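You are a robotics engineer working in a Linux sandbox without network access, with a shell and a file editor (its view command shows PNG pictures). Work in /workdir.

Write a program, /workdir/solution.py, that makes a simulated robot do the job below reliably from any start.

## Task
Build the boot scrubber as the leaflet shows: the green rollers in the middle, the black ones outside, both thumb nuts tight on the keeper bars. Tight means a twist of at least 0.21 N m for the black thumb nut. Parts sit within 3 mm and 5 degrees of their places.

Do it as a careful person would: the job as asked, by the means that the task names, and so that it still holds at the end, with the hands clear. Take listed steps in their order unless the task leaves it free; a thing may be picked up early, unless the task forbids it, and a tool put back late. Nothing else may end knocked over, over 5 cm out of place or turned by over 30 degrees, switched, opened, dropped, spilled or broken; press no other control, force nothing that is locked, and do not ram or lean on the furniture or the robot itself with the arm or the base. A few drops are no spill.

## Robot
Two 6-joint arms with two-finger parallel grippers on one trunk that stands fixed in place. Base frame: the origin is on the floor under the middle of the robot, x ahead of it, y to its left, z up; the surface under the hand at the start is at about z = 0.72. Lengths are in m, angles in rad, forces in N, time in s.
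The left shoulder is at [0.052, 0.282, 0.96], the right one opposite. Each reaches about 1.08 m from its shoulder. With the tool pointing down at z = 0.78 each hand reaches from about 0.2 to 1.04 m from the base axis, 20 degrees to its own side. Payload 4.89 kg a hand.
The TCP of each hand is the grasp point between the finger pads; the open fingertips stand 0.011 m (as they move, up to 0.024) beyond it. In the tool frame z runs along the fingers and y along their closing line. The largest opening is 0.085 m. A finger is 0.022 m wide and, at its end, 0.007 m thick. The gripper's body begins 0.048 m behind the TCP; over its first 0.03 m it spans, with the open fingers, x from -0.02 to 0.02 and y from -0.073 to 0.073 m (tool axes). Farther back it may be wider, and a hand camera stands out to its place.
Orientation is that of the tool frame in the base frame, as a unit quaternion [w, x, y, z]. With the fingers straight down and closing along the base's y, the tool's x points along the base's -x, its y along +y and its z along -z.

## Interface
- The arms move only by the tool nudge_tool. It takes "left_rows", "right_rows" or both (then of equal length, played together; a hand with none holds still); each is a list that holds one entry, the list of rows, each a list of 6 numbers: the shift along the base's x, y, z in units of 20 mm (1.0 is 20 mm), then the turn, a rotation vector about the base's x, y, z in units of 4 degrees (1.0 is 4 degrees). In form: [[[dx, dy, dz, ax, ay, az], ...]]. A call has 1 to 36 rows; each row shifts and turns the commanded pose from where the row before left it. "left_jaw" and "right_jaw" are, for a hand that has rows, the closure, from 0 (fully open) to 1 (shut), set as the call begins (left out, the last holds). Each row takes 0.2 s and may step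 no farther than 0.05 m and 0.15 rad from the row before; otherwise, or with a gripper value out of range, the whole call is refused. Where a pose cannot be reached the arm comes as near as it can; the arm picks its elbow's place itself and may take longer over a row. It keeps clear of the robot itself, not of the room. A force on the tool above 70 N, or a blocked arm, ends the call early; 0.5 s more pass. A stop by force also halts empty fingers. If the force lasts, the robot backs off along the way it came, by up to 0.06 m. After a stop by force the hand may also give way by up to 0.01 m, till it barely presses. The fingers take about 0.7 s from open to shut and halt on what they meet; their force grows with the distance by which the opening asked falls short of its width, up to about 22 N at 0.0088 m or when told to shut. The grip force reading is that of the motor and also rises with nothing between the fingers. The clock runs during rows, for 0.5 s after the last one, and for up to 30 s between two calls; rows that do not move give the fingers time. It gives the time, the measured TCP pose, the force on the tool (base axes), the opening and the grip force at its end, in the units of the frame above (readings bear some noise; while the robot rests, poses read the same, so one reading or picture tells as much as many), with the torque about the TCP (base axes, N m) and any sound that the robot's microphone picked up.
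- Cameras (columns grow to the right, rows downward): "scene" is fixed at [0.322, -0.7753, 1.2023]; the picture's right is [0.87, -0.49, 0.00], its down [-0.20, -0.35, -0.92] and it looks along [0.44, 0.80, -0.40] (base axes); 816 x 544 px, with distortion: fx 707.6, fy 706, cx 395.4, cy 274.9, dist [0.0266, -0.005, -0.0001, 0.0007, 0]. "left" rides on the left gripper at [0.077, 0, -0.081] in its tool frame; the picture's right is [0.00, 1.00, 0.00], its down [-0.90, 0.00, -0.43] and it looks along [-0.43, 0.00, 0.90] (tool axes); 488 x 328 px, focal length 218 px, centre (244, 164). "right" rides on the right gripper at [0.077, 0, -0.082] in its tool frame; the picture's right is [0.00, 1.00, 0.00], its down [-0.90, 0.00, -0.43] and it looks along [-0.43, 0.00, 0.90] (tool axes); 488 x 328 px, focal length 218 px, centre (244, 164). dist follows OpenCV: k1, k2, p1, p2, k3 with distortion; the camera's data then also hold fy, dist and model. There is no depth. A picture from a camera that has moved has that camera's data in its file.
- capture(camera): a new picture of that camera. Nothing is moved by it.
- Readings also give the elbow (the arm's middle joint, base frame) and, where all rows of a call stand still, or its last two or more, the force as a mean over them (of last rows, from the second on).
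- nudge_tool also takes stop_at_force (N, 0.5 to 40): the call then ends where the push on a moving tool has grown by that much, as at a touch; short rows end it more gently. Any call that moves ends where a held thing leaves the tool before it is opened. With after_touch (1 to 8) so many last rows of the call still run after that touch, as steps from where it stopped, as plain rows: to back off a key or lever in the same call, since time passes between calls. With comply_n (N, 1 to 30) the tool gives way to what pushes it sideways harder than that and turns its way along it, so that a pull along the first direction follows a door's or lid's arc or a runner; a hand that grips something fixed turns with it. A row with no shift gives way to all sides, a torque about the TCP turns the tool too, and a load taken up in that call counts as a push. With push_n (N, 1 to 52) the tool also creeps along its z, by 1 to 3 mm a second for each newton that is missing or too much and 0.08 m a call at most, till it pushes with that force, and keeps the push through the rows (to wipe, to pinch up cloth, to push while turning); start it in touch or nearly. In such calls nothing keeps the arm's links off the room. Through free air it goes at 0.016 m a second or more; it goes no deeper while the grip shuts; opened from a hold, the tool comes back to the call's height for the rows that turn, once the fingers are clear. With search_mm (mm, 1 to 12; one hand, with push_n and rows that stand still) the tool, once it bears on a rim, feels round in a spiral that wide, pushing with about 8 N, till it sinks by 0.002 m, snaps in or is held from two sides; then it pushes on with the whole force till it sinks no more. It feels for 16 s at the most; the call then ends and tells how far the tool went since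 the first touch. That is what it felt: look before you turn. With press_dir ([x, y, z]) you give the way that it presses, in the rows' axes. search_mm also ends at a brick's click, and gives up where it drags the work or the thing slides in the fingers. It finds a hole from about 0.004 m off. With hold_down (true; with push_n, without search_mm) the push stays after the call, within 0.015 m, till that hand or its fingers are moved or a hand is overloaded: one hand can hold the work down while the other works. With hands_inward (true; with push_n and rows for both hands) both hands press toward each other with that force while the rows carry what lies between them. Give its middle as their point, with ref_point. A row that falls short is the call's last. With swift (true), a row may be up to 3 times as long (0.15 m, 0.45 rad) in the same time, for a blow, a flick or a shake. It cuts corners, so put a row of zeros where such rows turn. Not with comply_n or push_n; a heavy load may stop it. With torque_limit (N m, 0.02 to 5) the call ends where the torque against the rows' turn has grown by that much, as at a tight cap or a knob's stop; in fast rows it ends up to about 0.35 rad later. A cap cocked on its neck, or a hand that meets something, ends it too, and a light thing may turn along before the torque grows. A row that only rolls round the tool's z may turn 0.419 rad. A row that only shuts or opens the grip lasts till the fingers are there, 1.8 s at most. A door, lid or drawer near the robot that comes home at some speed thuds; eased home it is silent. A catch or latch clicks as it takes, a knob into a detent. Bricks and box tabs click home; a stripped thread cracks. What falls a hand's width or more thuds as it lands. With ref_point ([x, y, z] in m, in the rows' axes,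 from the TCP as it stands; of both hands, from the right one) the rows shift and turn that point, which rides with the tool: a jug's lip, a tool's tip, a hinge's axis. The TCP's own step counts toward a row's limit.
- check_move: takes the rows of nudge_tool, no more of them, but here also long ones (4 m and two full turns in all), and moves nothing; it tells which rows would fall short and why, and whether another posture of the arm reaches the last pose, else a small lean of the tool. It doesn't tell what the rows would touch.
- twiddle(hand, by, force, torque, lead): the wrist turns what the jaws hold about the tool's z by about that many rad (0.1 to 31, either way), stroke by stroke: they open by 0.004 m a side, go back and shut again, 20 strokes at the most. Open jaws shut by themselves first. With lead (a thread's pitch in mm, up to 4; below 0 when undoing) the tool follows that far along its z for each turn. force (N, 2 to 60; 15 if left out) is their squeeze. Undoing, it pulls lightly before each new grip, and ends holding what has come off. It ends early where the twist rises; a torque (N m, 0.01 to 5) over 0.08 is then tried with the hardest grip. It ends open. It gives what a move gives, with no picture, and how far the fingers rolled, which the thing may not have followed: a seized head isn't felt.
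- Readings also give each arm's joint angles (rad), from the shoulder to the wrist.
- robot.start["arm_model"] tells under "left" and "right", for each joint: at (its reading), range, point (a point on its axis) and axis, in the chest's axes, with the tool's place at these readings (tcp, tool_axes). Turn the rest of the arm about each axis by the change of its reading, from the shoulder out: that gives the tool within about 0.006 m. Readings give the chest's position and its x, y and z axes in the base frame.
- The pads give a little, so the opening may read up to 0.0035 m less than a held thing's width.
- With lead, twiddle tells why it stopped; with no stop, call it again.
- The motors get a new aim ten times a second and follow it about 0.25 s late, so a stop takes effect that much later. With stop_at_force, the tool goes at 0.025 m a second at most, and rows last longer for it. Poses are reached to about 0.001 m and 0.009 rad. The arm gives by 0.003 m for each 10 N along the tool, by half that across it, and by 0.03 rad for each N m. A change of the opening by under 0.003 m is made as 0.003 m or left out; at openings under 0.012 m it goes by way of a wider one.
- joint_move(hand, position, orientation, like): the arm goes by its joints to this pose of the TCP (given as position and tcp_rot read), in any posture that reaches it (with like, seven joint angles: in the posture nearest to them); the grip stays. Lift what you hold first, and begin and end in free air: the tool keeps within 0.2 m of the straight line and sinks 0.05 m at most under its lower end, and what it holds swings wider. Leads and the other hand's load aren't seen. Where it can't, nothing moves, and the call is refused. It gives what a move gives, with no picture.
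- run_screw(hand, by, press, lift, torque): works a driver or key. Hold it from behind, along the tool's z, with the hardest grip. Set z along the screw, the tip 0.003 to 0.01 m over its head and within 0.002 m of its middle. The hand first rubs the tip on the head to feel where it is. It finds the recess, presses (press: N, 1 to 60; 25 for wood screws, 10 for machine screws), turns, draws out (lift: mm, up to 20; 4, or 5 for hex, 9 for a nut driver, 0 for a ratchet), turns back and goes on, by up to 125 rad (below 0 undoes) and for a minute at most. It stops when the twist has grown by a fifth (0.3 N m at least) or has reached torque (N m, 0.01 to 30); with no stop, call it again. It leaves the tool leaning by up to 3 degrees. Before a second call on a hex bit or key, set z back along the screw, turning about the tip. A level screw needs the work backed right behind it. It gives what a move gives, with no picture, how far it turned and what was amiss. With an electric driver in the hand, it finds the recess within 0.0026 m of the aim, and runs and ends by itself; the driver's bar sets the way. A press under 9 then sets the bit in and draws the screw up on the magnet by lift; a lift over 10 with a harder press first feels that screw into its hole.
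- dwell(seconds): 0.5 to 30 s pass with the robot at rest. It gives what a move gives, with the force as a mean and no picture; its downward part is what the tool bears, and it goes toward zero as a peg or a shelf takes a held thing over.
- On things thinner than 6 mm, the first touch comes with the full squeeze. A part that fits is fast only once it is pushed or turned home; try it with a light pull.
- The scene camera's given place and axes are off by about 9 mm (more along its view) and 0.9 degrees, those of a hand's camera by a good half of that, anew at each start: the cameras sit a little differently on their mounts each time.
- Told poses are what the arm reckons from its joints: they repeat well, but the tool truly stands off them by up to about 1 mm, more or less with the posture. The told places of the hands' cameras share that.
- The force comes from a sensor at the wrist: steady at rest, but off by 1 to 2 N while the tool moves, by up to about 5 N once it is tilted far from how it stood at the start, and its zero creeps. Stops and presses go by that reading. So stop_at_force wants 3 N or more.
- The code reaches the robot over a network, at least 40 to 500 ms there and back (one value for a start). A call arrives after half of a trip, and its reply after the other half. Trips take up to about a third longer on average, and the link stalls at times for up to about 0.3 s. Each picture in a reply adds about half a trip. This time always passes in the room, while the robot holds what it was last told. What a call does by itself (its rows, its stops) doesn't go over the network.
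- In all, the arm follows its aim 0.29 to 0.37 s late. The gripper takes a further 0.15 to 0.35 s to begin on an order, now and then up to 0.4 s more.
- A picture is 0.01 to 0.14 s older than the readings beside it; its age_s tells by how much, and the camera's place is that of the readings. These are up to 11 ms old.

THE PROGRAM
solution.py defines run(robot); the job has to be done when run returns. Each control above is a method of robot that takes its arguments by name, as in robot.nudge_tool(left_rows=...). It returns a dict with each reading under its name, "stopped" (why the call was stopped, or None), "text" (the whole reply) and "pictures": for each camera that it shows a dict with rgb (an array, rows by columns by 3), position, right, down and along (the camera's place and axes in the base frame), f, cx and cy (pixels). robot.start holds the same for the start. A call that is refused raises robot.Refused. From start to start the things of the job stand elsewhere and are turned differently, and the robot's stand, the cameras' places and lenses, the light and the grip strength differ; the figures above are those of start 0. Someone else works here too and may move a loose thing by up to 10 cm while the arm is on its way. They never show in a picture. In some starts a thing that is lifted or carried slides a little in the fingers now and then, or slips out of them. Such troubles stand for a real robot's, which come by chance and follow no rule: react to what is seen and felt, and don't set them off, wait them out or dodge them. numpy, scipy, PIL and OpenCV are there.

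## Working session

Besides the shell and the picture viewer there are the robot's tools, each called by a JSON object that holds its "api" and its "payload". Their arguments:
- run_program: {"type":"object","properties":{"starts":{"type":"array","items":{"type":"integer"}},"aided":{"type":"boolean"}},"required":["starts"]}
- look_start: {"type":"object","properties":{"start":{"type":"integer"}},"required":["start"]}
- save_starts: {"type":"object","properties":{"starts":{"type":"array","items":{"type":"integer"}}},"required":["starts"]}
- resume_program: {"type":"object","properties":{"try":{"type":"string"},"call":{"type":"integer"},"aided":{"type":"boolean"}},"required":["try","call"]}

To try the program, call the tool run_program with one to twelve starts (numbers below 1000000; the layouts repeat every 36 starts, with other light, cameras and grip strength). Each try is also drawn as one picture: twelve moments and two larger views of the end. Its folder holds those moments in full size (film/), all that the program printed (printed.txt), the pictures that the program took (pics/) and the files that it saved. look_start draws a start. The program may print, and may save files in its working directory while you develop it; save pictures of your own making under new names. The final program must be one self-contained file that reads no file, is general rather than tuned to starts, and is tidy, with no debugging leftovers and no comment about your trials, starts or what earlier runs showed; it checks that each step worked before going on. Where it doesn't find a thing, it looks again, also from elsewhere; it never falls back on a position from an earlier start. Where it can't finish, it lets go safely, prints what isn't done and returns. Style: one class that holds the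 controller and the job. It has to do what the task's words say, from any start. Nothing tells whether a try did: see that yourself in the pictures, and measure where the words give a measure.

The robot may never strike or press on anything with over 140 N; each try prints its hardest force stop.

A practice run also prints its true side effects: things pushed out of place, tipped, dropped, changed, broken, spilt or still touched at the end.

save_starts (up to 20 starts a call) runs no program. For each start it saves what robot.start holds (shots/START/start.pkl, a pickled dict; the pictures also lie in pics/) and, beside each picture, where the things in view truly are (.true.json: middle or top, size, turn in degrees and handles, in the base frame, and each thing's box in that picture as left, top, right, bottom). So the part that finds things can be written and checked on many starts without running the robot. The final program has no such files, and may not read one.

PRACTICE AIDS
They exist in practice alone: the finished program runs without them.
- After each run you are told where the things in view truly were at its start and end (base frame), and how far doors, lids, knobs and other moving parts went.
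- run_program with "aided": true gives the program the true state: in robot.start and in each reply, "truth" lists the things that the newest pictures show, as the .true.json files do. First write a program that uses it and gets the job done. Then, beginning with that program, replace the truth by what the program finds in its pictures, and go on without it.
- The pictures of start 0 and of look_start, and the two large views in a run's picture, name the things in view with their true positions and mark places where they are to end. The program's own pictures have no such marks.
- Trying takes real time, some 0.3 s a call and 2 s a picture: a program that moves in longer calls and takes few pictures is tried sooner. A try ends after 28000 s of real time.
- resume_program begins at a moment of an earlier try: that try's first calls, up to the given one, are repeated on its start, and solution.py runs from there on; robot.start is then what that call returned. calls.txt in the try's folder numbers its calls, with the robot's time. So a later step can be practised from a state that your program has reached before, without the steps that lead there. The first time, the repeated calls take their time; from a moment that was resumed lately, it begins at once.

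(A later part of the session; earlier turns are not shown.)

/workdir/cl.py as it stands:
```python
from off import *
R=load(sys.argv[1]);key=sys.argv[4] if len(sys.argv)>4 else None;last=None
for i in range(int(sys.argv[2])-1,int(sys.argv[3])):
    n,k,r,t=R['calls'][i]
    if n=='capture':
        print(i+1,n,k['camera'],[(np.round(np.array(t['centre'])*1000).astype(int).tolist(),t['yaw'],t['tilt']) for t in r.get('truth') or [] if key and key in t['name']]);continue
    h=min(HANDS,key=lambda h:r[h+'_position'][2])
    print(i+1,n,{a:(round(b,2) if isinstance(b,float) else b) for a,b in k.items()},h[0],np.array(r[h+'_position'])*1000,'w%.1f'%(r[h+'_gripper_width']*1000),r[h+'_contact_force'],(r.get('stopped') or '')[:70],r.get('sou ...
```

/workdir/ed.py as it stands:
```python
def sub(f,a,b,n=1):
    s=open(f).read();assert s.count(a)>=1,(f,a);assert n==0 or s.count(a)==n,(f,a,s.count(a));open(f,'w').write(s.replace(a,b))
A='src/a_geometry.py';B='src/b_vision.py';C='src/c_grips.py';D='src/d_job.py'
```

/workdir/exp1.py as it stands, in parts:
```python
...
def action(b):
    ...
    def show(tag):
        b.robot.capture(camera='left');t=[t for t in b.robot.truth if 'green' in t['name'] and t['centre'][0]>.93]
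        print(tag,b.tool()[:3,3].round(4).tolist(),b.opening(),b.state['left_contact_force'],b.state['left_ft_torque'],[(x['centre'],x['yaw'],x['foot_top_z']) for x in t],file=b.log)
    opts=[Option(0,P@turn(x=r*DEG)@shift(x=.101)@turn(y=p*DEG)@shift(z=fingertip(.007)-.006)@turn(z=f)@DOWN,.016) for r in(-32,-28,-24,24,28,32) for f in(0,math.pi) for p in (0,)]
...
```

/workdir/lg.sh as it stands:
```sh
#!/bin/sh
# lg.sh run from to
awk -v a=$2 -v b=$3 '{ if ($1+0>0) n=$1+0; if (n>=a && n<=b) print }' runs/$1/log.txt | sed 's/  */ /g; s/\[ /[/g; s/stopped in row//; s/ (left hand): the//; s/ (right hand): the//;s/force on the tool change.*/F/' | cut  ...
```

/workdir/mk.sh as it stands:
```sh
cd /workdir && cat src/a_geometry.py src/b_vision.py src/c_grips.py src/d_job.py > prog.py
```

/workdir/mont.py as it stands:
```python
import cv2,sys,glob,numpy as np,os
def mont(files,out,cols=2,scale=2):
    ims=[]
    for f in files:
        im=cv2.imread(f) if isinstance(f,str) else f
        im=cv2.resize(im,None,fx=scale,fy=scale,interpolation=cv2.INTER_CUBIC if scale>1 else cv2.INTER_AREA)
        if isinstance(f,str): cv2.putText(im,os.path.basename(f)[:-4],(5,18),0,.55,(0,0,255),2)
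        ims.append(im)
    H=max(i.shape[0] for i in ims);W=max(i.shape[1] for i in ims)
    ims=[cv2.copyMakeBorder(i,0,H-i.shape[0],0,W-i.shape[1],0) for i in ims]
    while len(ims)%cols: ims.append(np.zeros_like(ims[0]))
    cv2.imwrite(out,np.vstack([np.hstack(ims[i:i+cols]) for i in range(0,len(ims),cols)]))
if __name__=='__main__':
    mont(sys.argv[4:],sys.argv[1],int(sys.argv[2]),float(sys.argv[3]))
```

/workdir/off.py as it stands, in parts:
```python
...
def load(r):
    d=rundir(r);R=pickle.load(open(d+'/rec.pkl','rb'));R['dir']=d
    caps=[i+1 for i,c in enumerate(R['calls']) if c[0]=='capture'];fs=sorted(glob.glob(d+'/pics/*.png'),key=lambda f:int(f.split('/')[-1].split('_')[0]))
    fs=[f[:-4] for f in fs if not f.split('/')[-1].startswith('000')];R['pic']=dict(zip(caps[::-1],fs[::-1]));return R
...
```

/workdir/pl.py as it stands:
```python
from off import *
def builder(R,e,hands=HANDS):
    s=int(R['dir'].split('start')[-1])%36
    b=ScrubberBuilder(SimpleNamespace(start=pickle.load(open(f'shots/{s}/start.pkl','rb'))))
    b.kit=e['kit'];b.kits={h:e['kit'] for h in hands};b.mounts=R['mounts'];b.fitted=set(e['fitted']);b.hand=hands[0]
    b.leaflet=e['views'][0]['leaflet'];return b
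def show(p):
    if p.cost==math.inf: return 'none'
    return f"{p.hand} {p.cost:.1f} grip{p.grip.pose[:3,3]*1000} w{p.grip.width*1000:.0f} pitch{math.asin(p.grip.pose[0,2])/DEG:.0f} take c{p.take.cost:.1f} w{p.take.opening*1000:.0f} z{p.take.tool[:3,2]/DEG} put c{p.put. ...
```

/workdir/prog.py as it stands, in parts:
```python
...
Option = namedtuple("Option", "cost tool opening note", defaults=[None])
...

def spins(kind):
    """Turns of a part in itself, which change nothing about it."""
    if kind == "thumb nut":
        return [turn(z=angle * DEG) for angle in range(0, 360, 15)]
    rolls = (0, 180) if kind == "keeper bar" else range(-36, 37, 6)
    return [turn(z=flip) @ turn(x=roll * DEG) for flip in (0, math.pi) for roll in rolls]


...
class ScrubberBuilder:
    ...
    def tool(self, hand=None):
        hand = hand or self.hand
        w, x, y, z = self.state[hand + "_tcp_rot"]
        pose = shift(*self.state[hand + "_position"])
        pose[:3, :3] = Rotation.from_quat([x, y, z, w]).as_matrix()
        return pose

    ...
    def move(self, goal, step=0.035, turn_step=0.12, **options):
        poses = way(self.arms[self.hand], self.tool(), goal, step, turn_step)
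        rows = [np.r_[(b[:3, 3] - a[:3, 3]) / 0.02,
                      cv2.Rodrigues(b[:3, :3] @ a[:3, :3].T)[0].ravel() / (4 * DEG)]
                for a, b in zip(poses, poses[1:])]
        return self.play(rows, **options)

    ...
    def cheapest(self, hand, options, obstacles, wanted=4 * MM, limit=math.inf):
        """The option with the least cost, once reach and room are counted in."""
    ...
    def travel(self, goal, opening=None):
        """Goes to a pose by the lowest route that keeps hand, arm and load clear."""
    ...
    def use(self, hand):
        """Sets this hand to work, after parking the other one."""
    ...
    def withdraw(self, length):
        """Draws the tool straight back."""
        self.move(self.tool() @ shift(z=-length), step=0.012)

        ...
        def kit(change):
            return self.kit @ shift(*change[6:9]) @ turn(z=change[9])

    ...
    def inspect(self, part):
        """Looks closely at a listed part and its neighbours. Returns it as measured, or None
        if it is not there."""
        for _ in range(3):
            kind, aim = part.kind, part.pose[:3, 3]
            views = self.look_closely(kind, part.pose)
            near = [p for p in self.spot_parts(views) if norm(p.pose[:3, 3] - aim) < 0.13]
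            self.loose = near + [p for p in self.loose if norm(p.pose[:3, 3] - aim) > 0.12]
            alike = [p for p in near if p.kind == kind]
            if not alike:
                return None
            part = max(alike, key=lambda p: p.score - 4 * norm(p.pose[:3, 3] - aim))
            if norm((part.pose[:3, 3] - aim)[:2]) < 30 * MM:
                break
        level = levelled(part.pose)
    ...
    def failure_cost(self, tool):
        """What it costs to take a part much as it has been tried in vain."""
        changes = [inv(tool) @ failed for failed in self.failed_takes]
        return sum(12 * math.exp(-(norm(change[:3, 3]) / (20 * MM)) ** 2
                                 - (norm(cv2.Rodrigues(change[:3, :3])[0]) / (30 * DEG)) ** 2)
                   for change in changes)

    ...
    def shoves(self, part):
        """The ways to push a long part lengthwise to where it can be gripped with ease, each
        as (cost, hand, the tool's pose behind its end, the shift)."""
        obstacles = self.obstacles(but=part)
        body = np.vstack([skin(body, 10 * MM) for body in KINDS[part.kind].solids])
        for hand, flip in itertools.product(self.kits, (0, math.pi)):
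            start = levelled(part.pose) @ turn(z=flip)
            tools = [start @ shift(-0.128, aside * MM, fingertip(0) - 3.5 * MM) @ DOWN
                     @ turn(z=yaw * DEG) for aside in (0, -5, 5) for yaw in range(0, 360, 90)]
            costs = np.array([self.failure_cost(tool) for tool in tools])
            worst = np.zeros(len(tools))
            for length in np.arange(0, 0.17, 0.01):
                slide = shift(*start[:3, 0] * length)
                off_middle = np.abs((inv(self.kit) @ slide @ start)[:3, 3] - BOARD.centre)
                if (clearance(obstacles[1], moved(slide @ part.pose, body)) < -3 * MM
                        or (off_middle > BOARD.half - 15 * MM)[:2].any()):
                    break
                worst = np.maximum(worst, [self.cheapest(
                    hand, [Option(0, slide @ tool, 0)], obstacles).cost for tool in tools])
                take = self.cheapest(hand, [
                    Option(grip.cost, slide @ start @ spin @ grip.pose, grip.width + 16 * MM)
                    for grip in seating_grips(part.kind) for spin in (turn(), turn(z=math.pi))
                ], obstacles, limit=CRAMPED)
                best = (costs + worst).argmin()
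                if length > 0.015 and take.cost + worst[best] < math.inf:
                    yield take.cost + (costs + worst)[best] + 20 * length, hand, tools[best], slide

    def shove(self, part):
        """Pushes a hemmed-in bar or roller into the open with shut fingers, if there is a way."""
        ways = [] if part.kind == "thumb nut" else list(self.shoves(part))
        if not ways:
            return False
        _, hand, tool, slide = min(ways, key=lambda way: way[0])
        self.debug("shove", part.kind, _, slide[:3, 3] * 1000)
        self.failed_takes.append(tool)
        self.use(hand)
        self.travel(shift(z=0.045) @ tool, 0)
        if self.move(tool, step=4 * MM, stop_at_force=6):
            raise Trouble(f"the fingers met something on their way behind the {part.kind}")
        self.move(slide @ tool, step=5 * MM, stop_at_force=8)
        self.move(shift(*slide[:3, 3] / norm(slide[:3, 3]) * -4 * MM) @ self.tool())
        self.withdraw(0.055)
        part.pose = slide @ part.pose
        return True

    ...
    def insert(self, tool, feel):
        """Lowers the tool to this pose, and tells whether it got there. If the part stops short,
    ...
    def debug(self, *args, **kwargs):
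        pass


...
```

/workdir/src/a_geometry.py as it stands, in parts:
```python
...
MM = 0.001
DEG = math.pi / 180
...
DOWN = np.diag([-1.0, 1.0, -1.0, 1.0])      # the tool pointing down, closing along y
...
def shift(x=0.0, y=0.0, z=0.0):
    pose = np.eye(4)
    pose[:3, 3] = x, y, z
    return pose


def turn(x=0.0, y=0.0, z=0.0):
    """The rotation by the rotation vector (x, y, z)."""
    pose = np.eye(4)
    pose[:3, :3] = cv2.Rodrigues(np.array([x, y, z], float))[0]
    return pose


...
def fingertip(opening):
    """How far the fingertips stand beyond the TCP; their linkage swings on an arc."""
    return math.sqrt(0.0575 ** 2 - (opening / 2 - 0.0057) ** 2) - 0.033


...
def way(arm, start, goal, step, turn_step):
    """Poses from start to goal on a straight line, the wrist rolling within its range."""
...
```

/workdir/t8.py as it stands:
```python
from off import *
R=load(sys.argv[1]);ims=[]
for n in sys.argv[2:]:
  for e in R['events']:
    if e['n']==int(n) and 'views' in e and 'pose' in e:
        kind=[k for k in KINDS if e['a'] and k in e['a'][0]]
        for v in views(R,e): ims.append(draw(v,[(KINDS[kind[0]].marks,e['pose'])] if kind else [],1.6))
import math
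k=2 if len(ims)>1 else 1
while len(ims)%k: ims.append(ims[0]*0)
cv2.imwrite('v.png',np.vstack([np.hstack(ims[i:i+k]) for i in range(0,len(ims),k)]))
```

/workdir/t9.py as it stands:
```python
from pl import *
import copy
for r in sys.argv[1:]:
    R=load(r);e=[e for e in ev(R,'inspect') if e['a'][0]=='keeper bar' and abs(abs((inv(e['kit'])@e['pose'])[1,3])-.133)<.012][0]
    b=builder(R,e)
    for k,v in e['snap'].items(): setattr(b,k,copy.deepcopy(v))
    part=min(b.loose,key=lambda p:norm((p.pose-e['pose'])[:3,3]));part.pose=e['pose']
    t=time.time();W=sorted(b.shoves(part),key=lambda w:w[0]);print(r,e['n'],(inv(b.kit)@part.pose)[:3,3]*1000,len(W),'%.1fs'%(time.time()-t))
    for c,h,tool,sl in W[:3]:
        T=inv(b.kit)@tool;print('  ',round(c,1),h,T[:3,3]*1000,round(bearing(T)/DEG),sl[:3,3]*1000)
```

```bash
cd /workdir && python3 - <<'E'
from ed import *
sub(D,'''            tools = [start @ shift(-0.128, aside * MM, fingertip(0) - 3.5 * MM) @ DOWN
                     @ turn(z=yaw * DEG) for aside in (0, -5, 5) for yaw in range(0, 360, 90)]
            costs = np.array([self.failure_cost(tool) for tool in tools])
            worst = np.zeros(len(tools))
''','''            tools = [start @ pose for pose in pushing_poses()]
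            costs = np.array([self.failure_cost(tool) for tool in tools])
            worst = np.zeros(len(tools))
''')
sub(D,'''                worst = np.maximum(worst, [self.cheapest(
                    hand, [Option(0, slide @ tool, 0)], obstacles).cost for tool in tools])
''','''                for i in np.flatnonzero(worst < math.inf):
                    pushing = self.cheapest(hand, [Option(0, slide @ tools[i], 0)], obstacles)
                    worst[i] = max(worst[i], pushing.cost)
''')
sub(C,'''def spins(kind):''','''def pushing_poses():
    """Poses of the shut tool behind the end of a bar or roller, in the part's axes."""
    return [shift(-behind * MM, aside * MM, -rise * MM) @ turn(y=lean * DEG) @ shift(z=fingertip(0))
            @ DOWN @ turn(z=yaw * DEG)
            for lean, behind, rise in ((0, 128, 3.5), (20, 134, 1), (-20, 128, 1))
            for aside in (0, -5, 5) for yaw in range(0, 360, 90)]


def spins(kind):''')
sub(C,'''-rise * MM) @ turn(y=lean * DEG) @ shift(z=fingertip(0))
            @ DOWN @ turn(z=yaw * DEG)
            for lean, behind, rise in''','''-depth * MM) @ turn(y=lean * DEG)
            @ shift(z=fingertip(0)) @ DOWN @ turn(z=yaw * DEG)
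            for lean, behind, depth in''')
E
sh mk.sh; python3 t9.py 028_start44 028_start46 028_start65 028_start53 027_start65
```

```text
028_start44 335 [ -21.6 -131.1    6. ] 9 4.8s
   2.9 right [ 106.4 -132.    26.7] -90 [-110.    1.    0.]
   4.4 right [ 106.4 -132.    26.7] -90 [-90.    0.8   0. ]
   4.6 right [ 106.4 -132.    26.7] -90 [-100.     0.9    0. ]
028_start46 367 [ 21.6 131.3   5.9] 15 5.7s
   3.7 left [149.6 131.6  26.7] 90 [-150.    -0.1    0. ]
   3.9 left [149.6 131.6  26.7] 90 [-160.    -0.1    0. ]
   4.5 left [-106.4  130.9   26.7] 90 [90.  0.  0.]
028_start65 352 [-26.7 133.1   5.7] 16 5.1s
   2.5 left [101.3 132.8  26.5] 90 [-100.     0.4    0. ]
   2.7 left [101.3 132.8  26.5] 90 [-110.     0.4    0. ]
   4.1 left [101.3 132.8  26.5] 90 [-80.    0.3   0. ]
028_start53 363 [-14.1 135.1   5.1] 13 5.6s
   5.8 left [113.9 130.2  25.8] 90 [-120.    -0.1    0. ]
   6.0 left [113.9 130.2  25.8] 90 [-110.    -0.1    0. ]
   6.2 right [111.6 130.2  26.8] -90 [-120.    -0.1    0. ]
027_start65 518 [-27.5 135.3   5.8] 12 5.2s
   4.8 left [ 98.2 134.7  27.6] 90 [-99.9   3.5   0. ]
   5.0 left [ 98.2 134.7  27.6] 90 [-109.9    3.8    0. ]
   5.3 right [ 98.2 129.7  27.6] -90 [-99.9   3.5   0. ]
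```

```bash
cd /workdir && for s in 44 46 65 53; do grep " survey " runs/028_start$s/log.txt | cut -c1-20 | awk '$1>300 && $1<370' ; done; cat > solution.py <<'E'
import sys; sys.path.insert(0,'/workdir')
import devrun
def run(robot): devrun.run(robot,resume=('028_start44',329))
E
```

```text
329 t677 l survey  k
358 t769 l survey  k
361 t731 r survey  k
346 t703 r survey  k
357 t855 l survey  k
```

{"api": "resume_program", "payload": {"try": "028_start44", "call": 329, "aided": true}}

```text
start 44: the program ran to its end; ended at 1614 s after 222 calls; force stops 0; side effects: none; picture: runs/029_start44/film.png
truly, at the start (base frame, m): black brush roller middle [0.773, 0.106, 0.754], turned 0.0 degrees; green brush roller middle [0.773, 0.168, 0.754], turned 0.0 degrees; green brush roller middle [0.773, -0.226, 0.754], turned 0.0 degrees; black brush roller middle [0.773, -0.288, 0.754], turned 0.0 degrees; yellow keeper bar middle [0.831, 0.219, 0.738], turned 94.0 degrees; yellow keeper bar middle [0.773, -0.35, 0.738], turned -90.0 degrees; black thumb nut middle [0.922, 0.11, 0.728], turned 26.0 degrees; black thumb nut middle [0.801, -0.426, 0.74], turned -25.0 degrees; boot scrubber frame middle [0.773, -0.06, 0.763], turned -90.0 degrees; boot scrubber kit board middle [0.763, -0.06, 0.739], turned -90.0 degrees
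truly, at the end (base frame, m): black brush roller middle [0.856, -0.06, 0.763], turned 90.0 degrees; green brush roller middle [0.745, -0.061, 0.763], turned 90.0 degrees; green brush roller middle [0.801, -0.061, 0.763], turned 90.0 degrees; black brush roller middle [0.688, -0.06, 0.763], turned 90.0 degrees; yellow keeper bar middle [0.772, 0.039, 0.774], turned 90.0 degrees; yellow keeper bar middle [0.772, -0.161, 0.774], turned -90.0 degrees; black thumb nut middle [0.773, 0.04, 0.788], turned -16.0 degrees; black thumb nut middle [0.773, -0.16, 0.788], turned -20.0 degrees
['13 >> A keeper bar was pushed into the open.', '38 >> A keeper bar was laid handier.', '222 >> Built; both thumb nuts bore 0.28 N m.'] 8 {'l': 0.28, 'r': 0.28}
```

```bash
cd /workdir && sh lg.sh 029_start44 0 60 190 | grep -v sits; python3 cl.py 029_start44 6 14 keeper; cat > solution.py <<'E'
import sys; sys.path.insert(0,'/workdir')
import devrun
def run(robot): devrun.run(robot,resume=('028_start46',361))
E
```

```text
 7 t702 l inspect keeper bar m0.81 n388 d[0. -0. 0.][-0.6 0. 0. ] share 0.85 err[-0.1 0.2 0.3] dyaw -0.5 tilt 0/0
 7 t702 l shove keeper bar 3.128935464844435 [-110. 1. 0.]
 13 >> A keeper bar was pushed into the open.
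 25 t800 r inspect keeper bar m0.87 n379 d[-0. -0. 0.][-0.4 -0. 0. ] share 0.80 err[0.1 -0.7 -1. ] dyaw -0.1 tilt 0/0
 28 t812 r pre keeper bar m0.87 n123 d[0.6 -0.6 -0.1][0. 0. 0.1] share 0.86 err[0.7 -1.2 -1.1] dyaw 0.0 tilt 0/0
 plan 8.6 grip[-75. 0. 20.8] pitch0 take c0.0 w36 lean0 put c0.5 w29 lean0 None
 38 >> A keeper bar was laid handier.
 44 t852 r inspect keeper bar m0.78 n378 d[0. -0.7 0.4][-12.1 0. 0. ] share 0.87 err[0.3 -0.6 -0.7] dyaw -0.1 tilt 0/0
 47 t859 r pre keeper bar m0.97 n203 d[0.3 0.1 -0. ][0. 0. 0.1] share 0.91 err[0.5 -0.5 -0.7] dyaw -0.0 tilt 0/0
 plan 0.6 grip[0. 0. 20.8] pitch0 take c0.0 w36 lean0 put c0.6 w29 lean0 right keeper bar
 54 t876 r held keeper bar m0.91 n100 d[-0.9 -0.2 0.2][0. -0.4 0.1] err[0.6 -0.3 -1. ] dyaw -0.1 tilt 0/0 other 0.91 [-0.9 -0.2 0.2] -0 start err[1.4 -0.1 -1.2] dyaw -0.1 tilt 0/0
 54 t876 r follow m0.97 n70 d[0.2 -0.2 0.1][0. 0. 0.1] err[0.2 -0.9 -0.2] -0.11
 59 t882 r entry right keeper bar
 60 t888 r insert keeper bar h-0.4 F[0.1, 0.3, -0.7] T[-0.02, -0.03, 0.05] w20.0 g40.8  22 F
 60 t888 r seated right keeper bar
6 dwell {'seconds': 0.5} l [752.1 -83.3 853.4] w85.2 [-0.5, -0.2, -0.2]  
7 capture left [([831, 219, 738], 94.0, 0), ([751, -192, 738], -90.0, 0)]
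8 nudge_tool {'stop_at_force': 9, 'left_jaw': 0.0} l [ 449.8  309.9 1029.2] w85.2 [0.8, -0.1, -0.1]  
9 nudge_tool {'stop_at_force': 9, 'right_jaw': 1.0} r [ 878.4 -193.2  803.4] w0.0 [-0.4, 0.0, -0.8]  
10 nudge_tool {'stop_at_force': 6} r [ 878.7 -193.5  758.7] w0.0 [0.2, 0.4, -0.5]  
11 nudge_tool {'stop_at_force': 8} r [ 844.7 -192.1  759.6] w0.0 [0.0, -0.2, -0.7] stopped in row 9 (right hand): the force on the tool changed by as muc 
12 nudge_tool {} r [ 849.  -192.   758.5] w0.0 [-0.7, -0.1, -0.6]  
13 nudge_tool {} r [ 849.  -192.2  813.7] w0.0 [-0.3, 0.1, -0.8]  
14 nudge_tool {'stop_at_force': 9, 'right_jaw': 0.0} r [ 643.7 -161.4  857.6] w85.2 [-0.2, 0.0, -0.5]  
```

{"api": "resume_program", "payload": {"try": "028_start46", "call": 361, "aided": true}}

```text
start 46: the program ran to its end; ended at 1561 s after 185 calls; force stops 0; side effects: none; picture: runs/030_start46/film.png
truly, at the start (base frame, m): black brush roller middle [0.723, 0.156, 0.754], turned 0.0 degrees; green brush roller middle [0.723, 0.218, 0.754], turned 0.0 degrees; green brush roller middle [0.723, -0.176, 0.754], turned 0.0 degrees; black brush roller middle [0.723, -0.238, 0.754], turned 0.0 degrees; yellow keeper bar middle [0.656, 0.277, 0.738], turned 92.0 degrees; yellow keeper bar middle [0.723, -0.3, 0.738], turned -90.0 degrees; black thumb nut middle [0.804, 0.354, 0.74], turned -88.0 degrees; black thumb nut middle [0.729, -0.419, 0.728], turned 14.0 degrees; boot scrubber frame middle [0.723, -0.01, 0.763], turned -90.0 degrees; boot scrubber kit board middle [0.713, -0.01, 0.739], turned -90.0 degrees; blue work t-shirt middle [0.805, 0.502, 0.774], its own corners (two of the hem, then the upper outer ends) [[0.844, 0.581, 0.722], [0.803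, 0.538, 0.721], [0.751, 0.586, 0.746], [0.787, 0.58, 0.721]], the middle of its top edge [0.797, 0.486, 0.813], 10% lying open
truly, at the end (base frame, m): black brush roller middle [0.808, -0.011, 0.763], turned -90.0 degrees; green brush roller middle [0.695, -0.01, 0.763], turned -90.0 degrees; green brush roller middle [0.75, -0.01, 0.763], turned 90.0 degrees; black brush roller middle [0.639, -0.01, 0.763], turned 90.0 degrees; yellow keeper bar middle [0.723, 0.09, 0.774], turned 90.0 degrees; yellow keeper bar middle [0.723, -0.11, 0.774], turned -90.0 degrees; black thumb nut middle [0.723, 0.09, 0.788], turned -134.0 degrees; black thumb nut middle [0.723, -0.11, 0.788], turned 14.0 degrees
['13 >> A keeper bar was pushed into the open.', '38 >> A keeper bar was laid handier.', '185 >> Built; both thumb nuts bore 0.28 N m.'] 8 {'l': 0.28, 'r': 0.28}
```

```bash
cd /workdir && sh lg.sh 030_start46 0 40 190 | grep -v sits; python3 cl.py 030_start46 6 14 keeper;python3 cl.py 030_start46 20 25 keeper; python3 cl.py 029_start44 25 25 keeper; python3 - <<'E'
from off import *
for r in('029_start44','030_start46'):
    R=load(r)
    print(R['calls'][10][3])
E
```

```text
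 7 t745 r inspect keeper bar m0.93 n388 d[0.1 0. 0.1][0.3 0.1 0. ] share 0.80 err[-0.1 0.1 -1.1] dyaw -0.0 tilt 0/0
 7 t745 r shove keeper bar 4.370456138916915 [-150. 0. 0.]
 13 >> A keeper bar was pushed into the open.
 25 t851 l inspect keeper bar m0.85 n376 d[0.2 0.2 0.1][1.6 0.2 0. ] share 0.84 err[0.9 -0.9 0.2] dyaw 0.1 tilt 0/0
 28 t865 l pre keeper bar m0.93 n168 d[0.1 -0. 0.3][-0. 0. -0.1] share 0.89 err[1. -1. 0.5] dyaw 0.0 tilt 0/0
 plan 8.6 grip[-75. 0. 20.8] pitch0 take c0.1 w36 lean0 put c0.5 w29 lean0 None
 38 >> A keeper bar was laid handier.
6 dwell {'seconds': 0.5} r [747.2  98.3 868.3] w84.8 [-0.2, 0.9, -0.3]  
7 capture right [([745, 121, 738], 90.0, 0), ([723, -110, 774], -90.0, 0)]
8 nudge_tool {'stop_at_force': 9, 'right_jaw': 0.0} r [ 449.4 -309.  1029.6] w84.8 [0.1, 0.3, 0.0]  
9 nudge_tool {'stop_at_force': 9, 'left_jaw': 1.0} l [873.2 120.9 802.3] w0.0 [-0.3, -0.4, 0.1]  
10 nudge_tool {'stop_at_force': 6} l [873.3 121.3 757.4] w0.0 [-0.1, -0.5, 0.0]  
11 nudge_tool {'stop_at_force': 8} l [793.7 121.7 758.3] w0.0 [-1.0, -0.3, -0.1] stopped in row 18 (left hand): the force on the tool changed by as muc 
12 nudge_tool {} l [798.5 121.7 758.2] w0.0 [-0.8, -0.2, -0.5]  
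13 nudge_tool {} l [798.2 121.9 813. ] w0.0 [0.2, -0.3, -0.9]  
14 nudge_tool {'stop_at_force': 9, 'left_jaw': 0.0} l [600.6 143.3 885.8] w85.2 [0.4, -0.1, -1.1]  
20 nudge_tool {'left_jaw': 0.0} l [673.9 143.4 887.7] w85.2 [-0.1, 0.1, -0.9]  
21 dwell {'seconds': 0.5} l [673.8 143.3 887.9] w85.2 [0.1, 0.2, -0.7]  
22 capture left [([667, 123, 738], 89.0, 0), ([723, -110, 774], -90.0, 0)]
23 nudge_tool {'left_jaw': 0.0} l [662.8 100.6 887.9] w85.2 [-0.1, -0.5, -0.2]  
24 dwell {'seconds': 0.5} l [662.7 100.5 888.2] w85.2 [0.0, -0.2, 0.1]  
25 capture left [([667, 123, 738], 89.0, 0), ([723, -110, 774], -90.0, 0)]
25 capture right [([831, 219, 738], 94.0, 0), ([719, -192, 738], -90.0, 0)]
051, 2.061, 1.573, -1.449]
right_elbow: [0.417, -0.3699, 1.1859]
right joints allow a turn about the tool's z of: [4.363, -1.571]
chest position: [-0.0, -0.0001, 0.96]
chest axes: [[1.0, 0.0, -0.0001], [0.0, 1.0, 0.0], [0.0001, 0.0, 1.0]]
stopped in row 9 (right hand): the force on the tool changed by as much as was asked; the commanded pose now lies on the row's line, as far along as the tool got
063, 1.833, 1.571, -0.058]
right_elbow: [-0.0359, -0.4069, 1.3739]
left joints allow a turn about the tool's z of: [1.571, -4.363]
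chest position: [-0.0, 0.0001, 0.96]
chest axes: [[1.0, 0.0, 0.0002], [0.0, 1.0, 0.0], [-0.0002, 0.0, 1.0]]
stopped in row 18 (left hand): the force on the tool changed by as much as was asked; the commanded pose now lies on the row's line, as far along as the tool got
```

```bash
cd /workdir && python3 t8.py 030_start46 25
```

```text
(no output)
```

View /workdir/v.png

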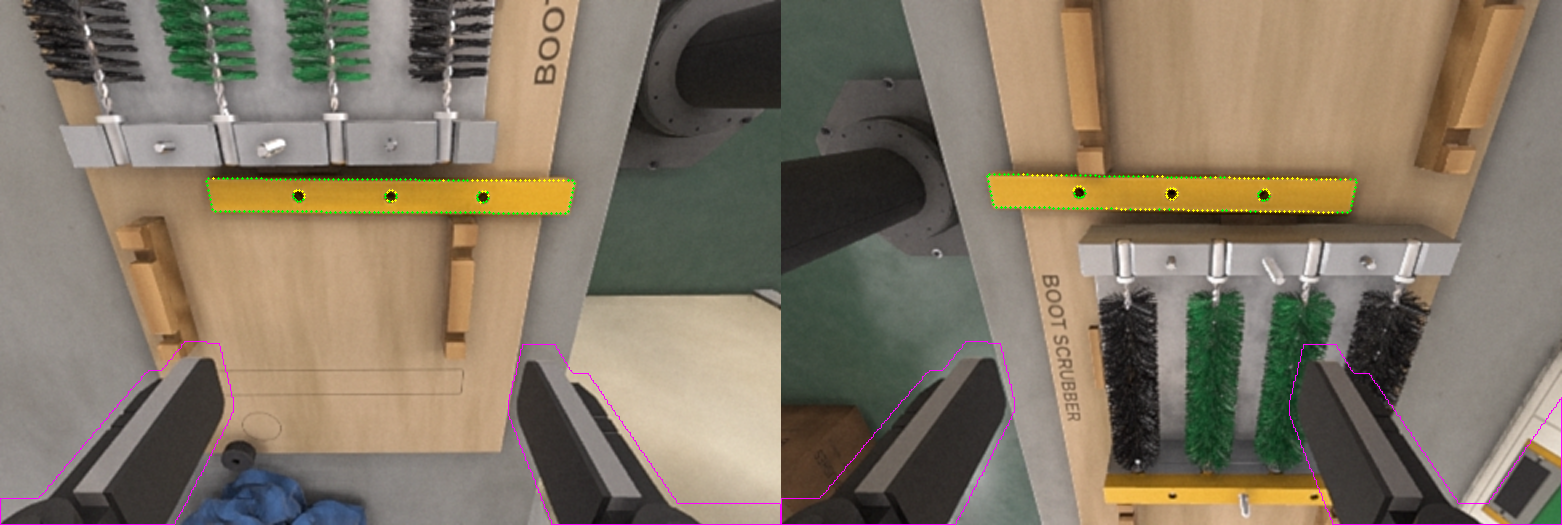

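```bash
cd /workdir && cat > solution.py <<'E'
import sys; sys.path.insert(0,'/workdir')
import devrun
from prog import *
def act(b):
    b.hand='left';b.wary=False
    def rep(t): print(t,((inv(b.kit)@b.tool())[:3,3]*1000).round(1),b.state['left_contact_force'],b.state['left_ft_torque'],(b.state['stopped'] or '')[:30],file=b.log)
    def bar():
        b.robot.capture(camera='left');print([(np.round((inv(b.kit)@np.r_[t['centre'],1])[:3]*1000),t['yaw'],t['tilt']) for t in b.robot.truth if 'keeper' in t['name']],file=b.log)
    b.use('left')
    def at(x,z): return b.kit@shift(x*MM,.1315,z*MM+fingertip(0))@DOWN@turn(z=90*DEG)
    b.travel(at(150,50),0);b.move(at(150,16),step=.004,stop_at_force=6);rep('down')
    b.move(at(0,16),step=.005,stop_at_force=8);rep('high pass')
    b.move(at(150,16));b.move(at(150,2.5),step=.004,stop_at_force=6);rep('down')
    for x in range(100,0,-8):
        b.move(at(x,2.5),step=.004,stop_at_force=16);rep(x)
        if b.state['stopped']: bar()
    b.withdraw(.06);bar()
def run(robot): devrun.run(robot,resume=('028_start46',361),action=act)
E
```

```text
(no output)
```

{"api": "resume_program", "payload": {"try": "028_start46", "call": 361, "aided": true}}

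```text
start 46: the program ran to its end; ended at 772 s after 22 calls; force stops 0; side effects: none; picture: runs/031_start46/film.png
truly, at the start (base frame, m): black brush roller middle [0.723, 0.156, 0.754], turned 0.0 degrees; green brush roller middle [0.723, 0.218, 0.754], turned 0.0 degrees; green brush roller middle [0.723, -0.176, 0.754], turned 0.0 degrees; black brush roller middle [0.723, -0.238, 0.754], turned 0.0 degrees; yellow keeper bar middle [0.656, 0.277, 0.738], turned 92.0 degrees; yellow keeper bar middle [0.723, -0.3, 0.738], turned -90.0 degrees; black thumb nut middle [0.804, 0.354, 0.74], turned -88.0 degrees; black thumb nut middle [0.729, -0.419, 0.728], turned 14.0 degrees; boot scrubber frame middle [0.723, -0.01, 0.763], turned -90.0 degrees; boot scrubber kit board middle [0.713, -0.01, 0.739], turned -90.0 degrees; blue work t-shirt middle [0.805, 0.502, 0.774], its own corners (two of the hem, then the upper outer ends) [[0.844, 0.581, 0.722], [0.803, 0.538, 0.721], [0.751, 0.586, 0.746], [0.787, 0.58, 0.721]], the middle of its top edge [0.797, 0.486, 0.813], 10% lying open
truly, at the end (base frame, m): black brush roller middle [0.808, -0.011, 0.763], turned -90.0 degrees; green brush roller middle [0.695, -0.011, 0.763], turned -90.0 degrees; green brush roller middle [0.75, -0.01, 0.763], turned 90.0 degrees; black brush roller middle [0.639, -0.011, 0.763], turned 90.0 degrees; yellow keeper bar middle [0.606, 0.122, 0.738], turned 90.0 degrees; yellow keeper bar middle [0.723, -0.11, 0.774], turned -90.0 degrees; black thumb nut middle [0.804, 0.354, 0.74], turned -88.0 degrees; black thumb nut middle [0.729, -0.419, 0.728], turned 14.0 degrees; boot scrubber frame middle [0.723, -0.01, 0.763], turned -90.0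 degrees; boot scrubber kit board middle [0.713, -0.01, 0.739], turned -90.0 degrees; boot scrubber leaflet middle [1.075, -0.028, 0.853], turned -92.0 degrees; blue work t-shirt middle [0.805, 0.502, 0.774], its own corners (two of the hem, then the upper outer ends) [[0.844, 0.581, 0.722], [0.803, 0.538, 0.721], [0.751, 0.586, 0.746], [0.787, 0.58, 0.721]], the middle of its top edge [0.797, 0.486, 0.813], 10% lying open
[] 5 {}
```

```bash
cd /workdir && cat runs/031_start46/log.txt
```

```text
down [ 151.1  131.8   41. ] [0.2, -0.5, 0.0] [0.06, 0.04, -0.01] 
high pass [ -1.  131.   41.1] [0.1, -0.3, -0.7] [0.03, 0.02, -0.02] 
down [ 150.7  132.3   27.5] [-0.2, -0.4, 0.2] [0.04, -0.02, -0.02] 
100 [  99.8  130.6   26.1] [1.6, -1.2, 1.3] [0.14, 0.09, -0.03] 
92 [  93.   131.7   26.6] [1.4, -0.7, 1.0] [0.15, 0.01, -0.03] 
84 [  83.5  130.9   27.3] [1.4, -0.8, 1.5] [0.09, 0.02, -0.02] 
76 [  76.   131.7   26.8] [1.3, -0.3, 0.4] [0.0, 0.02, -0.02] 
68 [  68.   131.6   25.9] [1.4, -0.1, 0.7] [-0.02, 0.09, -0.04] 
60 [  60.4  131.6   27.4] [1.4, 0.0, 0.7] [-0.01, 0.06, -0.03] 
52 [  51.4  131.4   26.2] [0.8, -0.5, 1.3] [0.06, 0.01, -0.03] 
44 [  44.4  130.9   27.8] [1.8, -0.1, 1.4] [0.06, 0.04, -0.03] 
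36 [  35.4  131.9   25.7] [1.5, -0.1, 1.4] [0.03, 0.03, -0.03] 
28 [  28.5  131.6   26.4] [0.6, -1.7, -0.5] [0.2, 0.01, -0.03] 
20 [  20.2  131.4   27.7] [3.0, -1.3, 2.1] [0.13, 0.14, -0.02] 
12 [  11.9  131.2   26.1] [1.2, -0.4, 0.8] [0.08, 0.04, -0.04] 
4 [   4.7  131.8   26.9] [1.7, -1.0, 0.9] [0.08, 0.06, -0.02] 
[(array([-118.,  132.,    6.]), 90.0, 0), (array([  -1., -100.,   42.]), -90.0, 0)]
cpu 0
```

```bash
cd /workdir && python3 - <<'E'
from ed import *
sub(C,'((0, 128, 3.5), (20, 134, 1), (-20, 128, 1))','((0, 128, 1.5), (20, 134, -0.5), (-20, 128, -0.5))')
sub(D,'''        self.move(slide @ tool, step=5 * MM, stop_at_force=8)
''','''        for _ in range(3):
            if not self.move(slide @ tool, step=5 * MM, stop_at_force=8):
                break
''')
sub(D,'''        _, hand, tool, slide = min(ways, key=lambda way: way[0])
        self.debug("shove", part.kind, _, slide[:3, 3] * 1000)
''','''        _, hand, tool, slide = min(ways, key=lambda way: way[0])
        self.debug("shove", part.kind, round(_, 1), slide[:3, 3] * 1000)
''')
E
sh mk.sh; printf "import sys; sys.path.insert(0,'/workdir')\nimport chaos2\ndef run(robot): chaos2.run(robot)\n" > solution.py
```

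```text
(no output)
```

{"api": "run_program", "payload": {"starts": [65,53,38,41,48,57,62,70], "aided": true}}

```text
start 65: the program ran to its end; ended at 2777 s after 1045 calls; force stops 0; side effects: none; picture: runs/032_start65/film.png
truly, at the start (base frame, m): black brush roller middle [0.773, 0.156, 0.754], turned 0.0 degrees; green brush roller middle [0.773, 0.218, 0.754], turned 0.0 degrees; green brush roller middle [0.773, -0.176, 0.754], turned 0.0 degrees; black brush roller middle [0.773, -0.238, 0.754], turned 0.0 degrees; yellow keeper bar middle [0.773, 0.28, 0.738], turned -90.0 degrees; yellow keeper bar middle [0.773, -0.3, 0.738], turned -90.0 degrees; black thumb nut middle [0.757, 0.326, 0.74], turned 81.0 degrees; black thumb nut middle [0.778, -0.363, 0.74], turned -120.0 degrees; boot scrubber frame middle [0.773, -0.01, 0.763], turned -90.0 degrees; boot scrubber kit board middle [0.763, -0.01, 0.739], turned -90.0 degrees
truly, at the end (base frame, m): black brush roller middle [0.856, -0.01, 0.763], turned -90.0 degrees; green brush roller middle [0.744, -0.01, 0.763], turned -90.0 degrees; green brush roller middle [0.801, -0.01, 0.763], turned 90.0 degrees; black brush roller middle [0.688, -0.01, 0.763], turned 90.0 degrees; yellow keeper bar middle [0.773, 0.089, 0.774], turned -90.0 degrees; yellow keeper bar middle [0.773, -0.11, 0.774], turned -90.0 degrees; black thumb nut middle [0.772, 0.09, 0.788], turned -57.0 degrees; black thumb nut middle [0.773, -0.11, 0.788], turned -175.0 degrees
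['338 >> A keeper bar was pushed into the open.', '388 >> Trying again: the fingers met something on their way behind the keeper bar.', '420 >> Trying again: the fingers met something on their way behind the keeper bar.', '452 >> Trying again: the fingers met something on their way behind the keeper bar.', '484 >> Trying again: the fingers met something on their way behind the keeper bar.', '557 >> Trying again: the keeper bar slipped out of the fingers.', '769 >> A thumb nut was laid handier.'] 8 {'l': 0.28, 'r': 0.28}

start 53: the program ran to its end; ended at 2329 s after 776 calls; force stops 0; side effects: none; picture: runs/032_start53/film.png
truly, at the start (base frame, m): black brush roller middle [0.773, 0.106, 0.754], turned 0.0 degrees; green brush roller middle [0.773, 0.168, 0.754], turned 0.0 degrees; green brush roller middle [0.773, -0.226, 0.754], turned 0.0 degrees; black brush roller middle [0.773, -0.288, 0.754], turned 0.0 degrees; yellow keeper bar middle [0.773, 0.23, 0.738], turned -90.0 degrees; yellow keeper bar middle [0.773, -0.35, 0.738], turned -90.0 degrees; black thumb nut middle [0.924, 0.182, 0.728], turned 68.0 degrees; black thumb nut middle [0.796, -0.418, 0.74], turned 44.0 degrees; blue work t-shirt middle [0.855, 0.452, 0.774], its own corners (two of the hem, then the upper outer ends) [[0.894, 0.531, 0.722], [0.853, 0.487, 0.721], [0.801, 0.536, 0.746], [0.837, 0.53, 0.721]], the middle of its top edge [0.847, 0.436, 0.813], 10% lying open; boot scrubber frame middle [0.773, -0.06, 0.763], turned -90.0 degrees; boot scrubber kit board middle [0.763, -0.06, 0.739], turned -90.0 degrees
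truly, at the end (base frame, m): black brush roller middle [0.857, -0.06, 0.763], turned 90.0 degrees; green brush roller middle [0.744, -0.06, 0.763], turned -90.0 degrees; green brush roller middle [0.801, -0.06, 0.763], turned 90.0 degrees; black brush roller middle [0.688, -0.061, 0.763], turned 90.0 degrees; yellow keeper bar middle [0.773, 0.039, 0.774], turned -90.0 degrees; yellow keeper bar middle [0.772, -0.16, 0.774], turned 90.0 degrees; black thumb nut middle [0.773, 0.04, 0.788], turned -14.0 degrees; black thumb nut middle [0.773, -0.16, 0.788], turned 44.0 degrees
['349 >> A keeper bar was pushed into the open.', '402 >> A keeper bar was pushed into the open.', '581 >> A thumb nut was laid handier.', '601 >> A thumb nut was laid handier.', '621 >> A thumb nut was laid handier.', '776 >> Built; both thumb nuts bore 0.28 N m.'] 8 {'l': 0.28, 'r': 0.28}

start 38: the program ran to its end; ended at 2653 s after 1182 calls; force stops 0; side effects: none; picture: runs/032_start38/film.png
truly, at the start (base frame, m): black brush roller middle [0.873, 0.156, 0.754], turned 0.0 degrees; green brush roller middle [1.035, 0.073, 0.738], turned -89.0 degrees; green brush roller middle [0.873, -0.176, 0.754], turned 0.0 degrees; black brush roller middle [0.873, -0.238, 0.754], turned 0.0 degrees; yellow keeper bar middle [0.79, 0.303, 0.738], turned -76.0 degrees; yellow keeper bar middle [0.873, -0.3, 0.738], turned -90.0 degrees; black thumb nut middle [0.938, 0.364, 0.74], turned 180.0 degrees; black thumb nut middle [0.908, -0.381, 0.74], turned -88.0 degrees; blue work t-shirt middle [0.955, 0.502, 0.774], its own corners (two of the hem, then the upper outer ends) [[0.994, 0.581, 0.722], [0.953, 0.537, 0.721], [0.901, 0.586, 0.746], [0.937, 0.58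, 0.721]], the middle of its top edge [0.947, 0.486, 0.813], 10% lying open; boot scrubber frame middle [0.873, -0.01, 0.763], turned -90.0 degrees
truly, at the end (base frame, m): black brush roller middle [0.789, -0.009, 0.763], turned -90.0 degrees; green brush roller middle [0.845, -0.01, 0.763], turned -90.0 degrees; green brush roller middle [0.901, -0.01, 0.763], turned 90.0 degrees; black brush roller middle [0.958, -0.011, 0.763], turned 90.0 degrees; yellow keeper bar middle [0.873, 0.09, 0.774], turned -90.0 degrees; yellow keeper bar middle [0.872, -0.11, 0.774], turned -90.0 degrees; black thumb nut middle [0.929, 0.139, 0.74], turned 167.0 degrees; black thumb nut middle [0.902, -0.34, 0.746], turned -90.0 degrees
['198 >> A green roller was laid handier.', '399 >> A keeper bar was pushed into the open.', '449 >> A keeper bar was laid handier.', '592 >> A thumb nut was laid handier.', '613 >> A thumb nut was laid handier.', '634 >> A thumb nut was laid handier.', '655 >> A thumb nut was laid handier.'] 6 {}

start 41: the program ran to its end; ended at 2107 s after 689 calls; force stops 0; side effects: none; picture: runs/032_start41/film.png
truly, at the start (base frame, m): black brush roller middle [0.723, 0.106, 0.754], turned 0.0 degrees; green brush roller middle [0.723, 0.168, 0.754], turned 0.0 degrees; green brush roller middle [0.723, -0.226, 0.754], turned 0.0 degrees; black brush roller middle [0.723, -0.288, 0.754], turned 0.0 degrees; yellow keeper bar middle [0.723, 0.23, 0.738], turned -90.0 degrees; yellow keeper bar middle [0.723, -0.35, 0.738], turned -90.0 degrees; black thumb nut middle [0.684, 0.307, 0.74], turned -122.0 degrees; black thumb nut middle [0.824, -0.42, 0.74], turned 90.0 degrees; boot scrubber frame middle [0.723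, -0.06, 0.763], turned -90.0 degrees; boot scrubber kit board middle [0.713, -0.06, 0.739], turned -90.0 degrees; blue work t-shirt middle [0.805, 0.452, 0.774], its own corners (two of the hem, then the upper outer ends) [[0.844, 0.531, 0.722], [0.803, 0.488, 0.721], [0.751, 0.536, 0.746], [0.787, 0.53, 0.721]], the middle of its top edge [0.797, 0.436, 0.813], 10% lying open
truly, at the end (base frame, m): black brush roller middle [0.807, -0.061, 0.763], turned 90.0 degrees; green brush roller middle [0.695, -0.06, 0.763], turned 90.0 degrees; green brush roller middle [0.751, -0.06, 0.763], turned 90.0 degrees; black brush roller middle [0.639, -0.061, 0.763], turned 90.0 degrees; yellow keeper bar middle [0.723, 0.04, 0.774], turned -90.0 degrees; yellow keeper bar middle [0.723, -0.16, 0.774], turned -90.0 degrees; black thumb nut middle [0.723, 0.04, 0.788], turned -166.0 degrees; black thumb nut middle [0.723, -0.16, 0.788], turned 76.0 degrees
['473 >> A thumb nut was laid handier.', '493 >> A thumb nut was laid handier.', '613 >> A thumb nut was laid handier.', '633 >> A thumb nut was laid handier.', '689 >> Built; both thumb nuts bore 0.28 N m.'] 8 {'l': 0.28, 'r': 0.28}

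start 48: the program ran to its end; ended at 1963 s after 744 calls; force stops 0; side effects: none; picture: runs/032_start48/film.png
truly, at the start (base frame, m): black brush roller middle [0.723, 0.156, 0.754], turned 0.0 degrees; green brush roller middle [0.723, 0.218, 0.754], turned 0.0 degrees; green brush roller middle [0.723, -0.176, 0.754], turned 0.0 degrees; black brush roller middle [0.723, -0.238, 0.754], turned 0.0 degrees; yellow keeper bar middle [0.723, 0.28, 0.738], turned -90.0 degrees; yellow keeper bar middle [0.723, -0.3, 0.738], turned -90.0 degrees; black thumb nut middle [0.661, 0.348, 0.74], turned -165.0 degrees; black thumb nut middle [0.808, -0.379, 0.74], turned -33.0 degrees; blue work t-shirt middle [0.805, 0.502, 0.774], its own corners (two of the hem, then the upper outer ends) [[0.844, 0.581, 0.722], [0.803, 0.538, 0.721], [0.751, 0.586, 0.746], [0.787, 0.58, 0.721]], the middle of its top edge [0.797, 0.486, 0.813], 10% lying open; boot scrubber frame middle [0.723, -0.01, 0.763], turned -90.0 degrees; boot scrubber kit board middle [0.713, -0.01, 0.739], turned -90.0 degrees
truly, at the end (base frame, m): black brush roller middle [0.807, -0.011, 0.763], turned 90.0 degrees; green brush roller middle [0.751, -0.01, 0.763], turned -90.0 degrees; green brush roller middle [0.695, -0.011, 0.763], turned 90.0 degrees; black brush roller middle [0.639, -0.01, 0.763], turned 90.0 degrees; yellow keeper bar middle [0.723, 0.09, 0.774], turned -90.0 degrees; yellow keeper bar middle [0.723, -0.111, 0.774], turned -90.0 degrees; black thumb nut middle [0.723, 0.09, 0.788], turned -150.0 degrees; black thumb nut middle [0.723, -0.11, 0.788], turned -7.0 degrees
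['406 >> Trying again: the fingers met something on their way to the keeper bar.', '668 >> A thumb nut was laid handier.', '688 >> A thumb nut was laid handier.', '744 >> Built; both thumb nuts bore 0.28 N m.'] 8 {'l': 0.28, 'r': 0.28}

start 57: the program ran to its end; ended at 1632 s after 565 calls; force stops 0; side effects: none; picture: runs/032_start57/film.png
truly, at the start (base frame, m): black brush roller middle [0.773, 0.156, 0.754], turned 0.0 degrees; green brush roller middle [0.773, 0.218, 0.754], turned 0.0 degrees; green brush roller middle [0.773, -0.176, 0.754], turned 0.0 degrees; black brush roller middle [0.773, -0.238, 0.754], turned 0.0 degrees; yellow keeper bar middle [0.773, 0.28, 0.738], turned -90.0 degrees; yellow keeper bar middle [0.773, -0.3, 0.738], turned -90.0 degrees; black thumb nut middle [0.707, 0.346, 0.74], turned 152.0 degrees; black thumb nut middle [0.764, -0.416, 0.728], turned 24.0 degrees; boot scrubber frame middle [0.773, -0.01, 0.763], turned -90.0 degrees; boot scrubber kit board middle [0.763, -0.01, 0.739], turned -90.0 degrees
truly, at the end (base frame, m): black brush roller middle [0.857, -0.011, 0.763], turned 90.0 degrees; green brush roller middle [0.745, -0.01, 0.763], turned 90.0 degrees; green brush roller middle [0.802, -0.01, 0.763], turned 90.0 degrees; black brush roller middle [0.689, -0.01, 0.763], turned 90.0 degrees; yellow keeper bar middle [0.773, 0.09, 0.774], turned 90.0 degrees; yellow keeper bar middle [0.773, -0.111, 0.774], turned -90.0 degrees; black thumb nut middle [0.773, 0.089, 0.788], turned 108.0 degrees; black thumb nut middle [0.773, -0.111, 0.788], turned 73.0 degrees
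['381 >> A keeper bar was laid handier.', '565 >> Built; both thumb nuts bore 0.28 N m.'] 8 {'l': 0.28, 'r': 0.28}

start 62: the program ran to its end; ended at 2430 s after 736 calls; force stops 0; side effects: none; picture: runs/032_start62/film.png
truly, at the start (base frame, m): black brush roller middle [0.773, 0.106, 0.754], turned 0.0 degrees; green brush roller middle [0.773, 0.168, 0.754], turned 0.0 degrees; green brush roller middle [0.773, -0.226, 0.754], turned 0.0 degrees; black brush roller middle [0.773, -0.288, 0.754], turned 0.0 degrees; yellow keeper bar middle [0.773, 0.23, 0.738], turned -90.0 degrees; yellow keeper bar middle [0.773, -0.35, 0.738], turned -90.0 degrees; black thumb nut middle [0.698, 0.286, 0.74], turned 41.0 degrees; black thumb nut middle [0.854, -0.463, 0.728], turned 41.0 degrees; blue work t-shirt middle [0.855, 0.452, 0.774], its own corners (two of the hem, then the upper outer ends) [[0.894, 0.531, 0.722], [0.853, 0.487, 0.721], [0.801, 0.536, 0.746], [0.837, 0.53, 0.721]], the middle of its top edge [0.847, 0.436, 0.813], 10% lying open; boot scrubber frame middle [0.773, -0.06, 0.763], turned -90.0 degrees; boot scrubber kit board middle [0.763, -0.06, 0.739], turned -90.0 degrees
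truly, at the end (base frame, m): black brush roller middle [0.857, -0.059, 0.763], turned 90.0 degrees; green brush roller middle [0.745, -0.06, 0.763], turned -90.0 degrees; green brush roller middle [0.801, -0.06, 0.763], turned 90.0 degrees; black brush roller middle [0.689, -0.06, 0.763], turned 90.0 degrees; yellow keeper bar middle [0.772, 0.041, 0.774], turned -90.0 degrees; yellow keeper bar middle [0.773, -0.16, 0.774], turned -90.0 degrees; black thumb nut middle [0.773, 0.04, 0.788], turned -80.0 degrees; black thumb nut middle [0.773, -0.16, 0.788], turned 64.0 degrees
['375 >> A keeper bar was pushed into the open.', '573 >> Trying again: the thumb nut slipped out of the fingers.', '617 >> A thumb nut was laid handier.', '637 >> A thumb nut was laid handier.', '655 >> Trying again: the thumb nut slipped out of the fingers.', '736 >> Built; both thumb nuts bore 0.28 N m.'] 8 {'r': 0.28, 'l': 0.28}

start 70: the program ran to its end; ended at 2903 s after 1208 calls; force stops 0; side effects: none; picture: runs/032_start70/film.png
truly, at the start (base frame, m): black brush roller middle [0.823, 0.106, 0.754], turned 0.0 degrees; green brush roller middle [0.823, 0.168, 0.754], turned 0.0 degrees; green brush roller middle [0.823, -0.226, 0.754], turned 0.0 degrees; black brush roller middle [1.009, -0.336, 0.738], turned -87.0 degrees; yellow keeper bar middle [0.823, 0.23, 0.738], turned -90.0 degrees; yellow keeper bar middle [0.823, -0.35, 0.738], turned -90.0 degrees; black thumb nut middle [0.803, 0.294, 0.74], turned 29.0 degrees; black thumb nut middle [0.903, -0.469, 0.728], turned -162.0 degrees; blue work t-shirt middle [0.905, 0.452, 0.774], its own corners (two of the hem, then the upper outer ends) [[0.944, 0.531, 0.722], [0.903, 0.487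, 0.721], [0.851, 0.536, 0.746], [0.887, 0.53, 0.721]], the middle of its top edge [0.897, 0.436, 0.813], 10% lying open; boot scrubber frame middle [0.823, -0.06, 0.763], turned -90.0 degrees; boot scrubber kit board middle [0.813, -0.06, 0.739], turned -90.0 degrees
truly, at the end (base frame, m): black brush roller middle [0.907, -0.062, 0.763], turned 90.0 degrees; green brush roller middle [0.795, -0.06, 0.763], turned -90.0 degrees; green brush roller middle [0.851, -0.061, 0.763], turned 90.0 degrees; black brush roller middle [0.738, -0.061, 0.763], turned -90.0 degrees; yellow keeper bar middle [0.823, 0.04, 0.774], turned 90.0 degrees; yellow keeper bar middle [0.823, -0.161, 0.774], turned -90.0 degrees; black thumb nut middle [0.85, 0.14, 0.746], turned -90.0 degrees; black thumb nut middle [0.903, -0.469, 0.728], turned -162.0 degrees
['396 >> A keeper bar was laid handier.', '456 >> A keeper bar was laid handier.', '553 >> Trying again: the fingers did not close on the thumb nut.', '646 >> A thumb nut was laid handier.', '666 >> A thumb nut was laid handier.', '686 >> A thumb nut was laid handier.', '706 >> A thumb nut was laid handier.'] 6 {}
```

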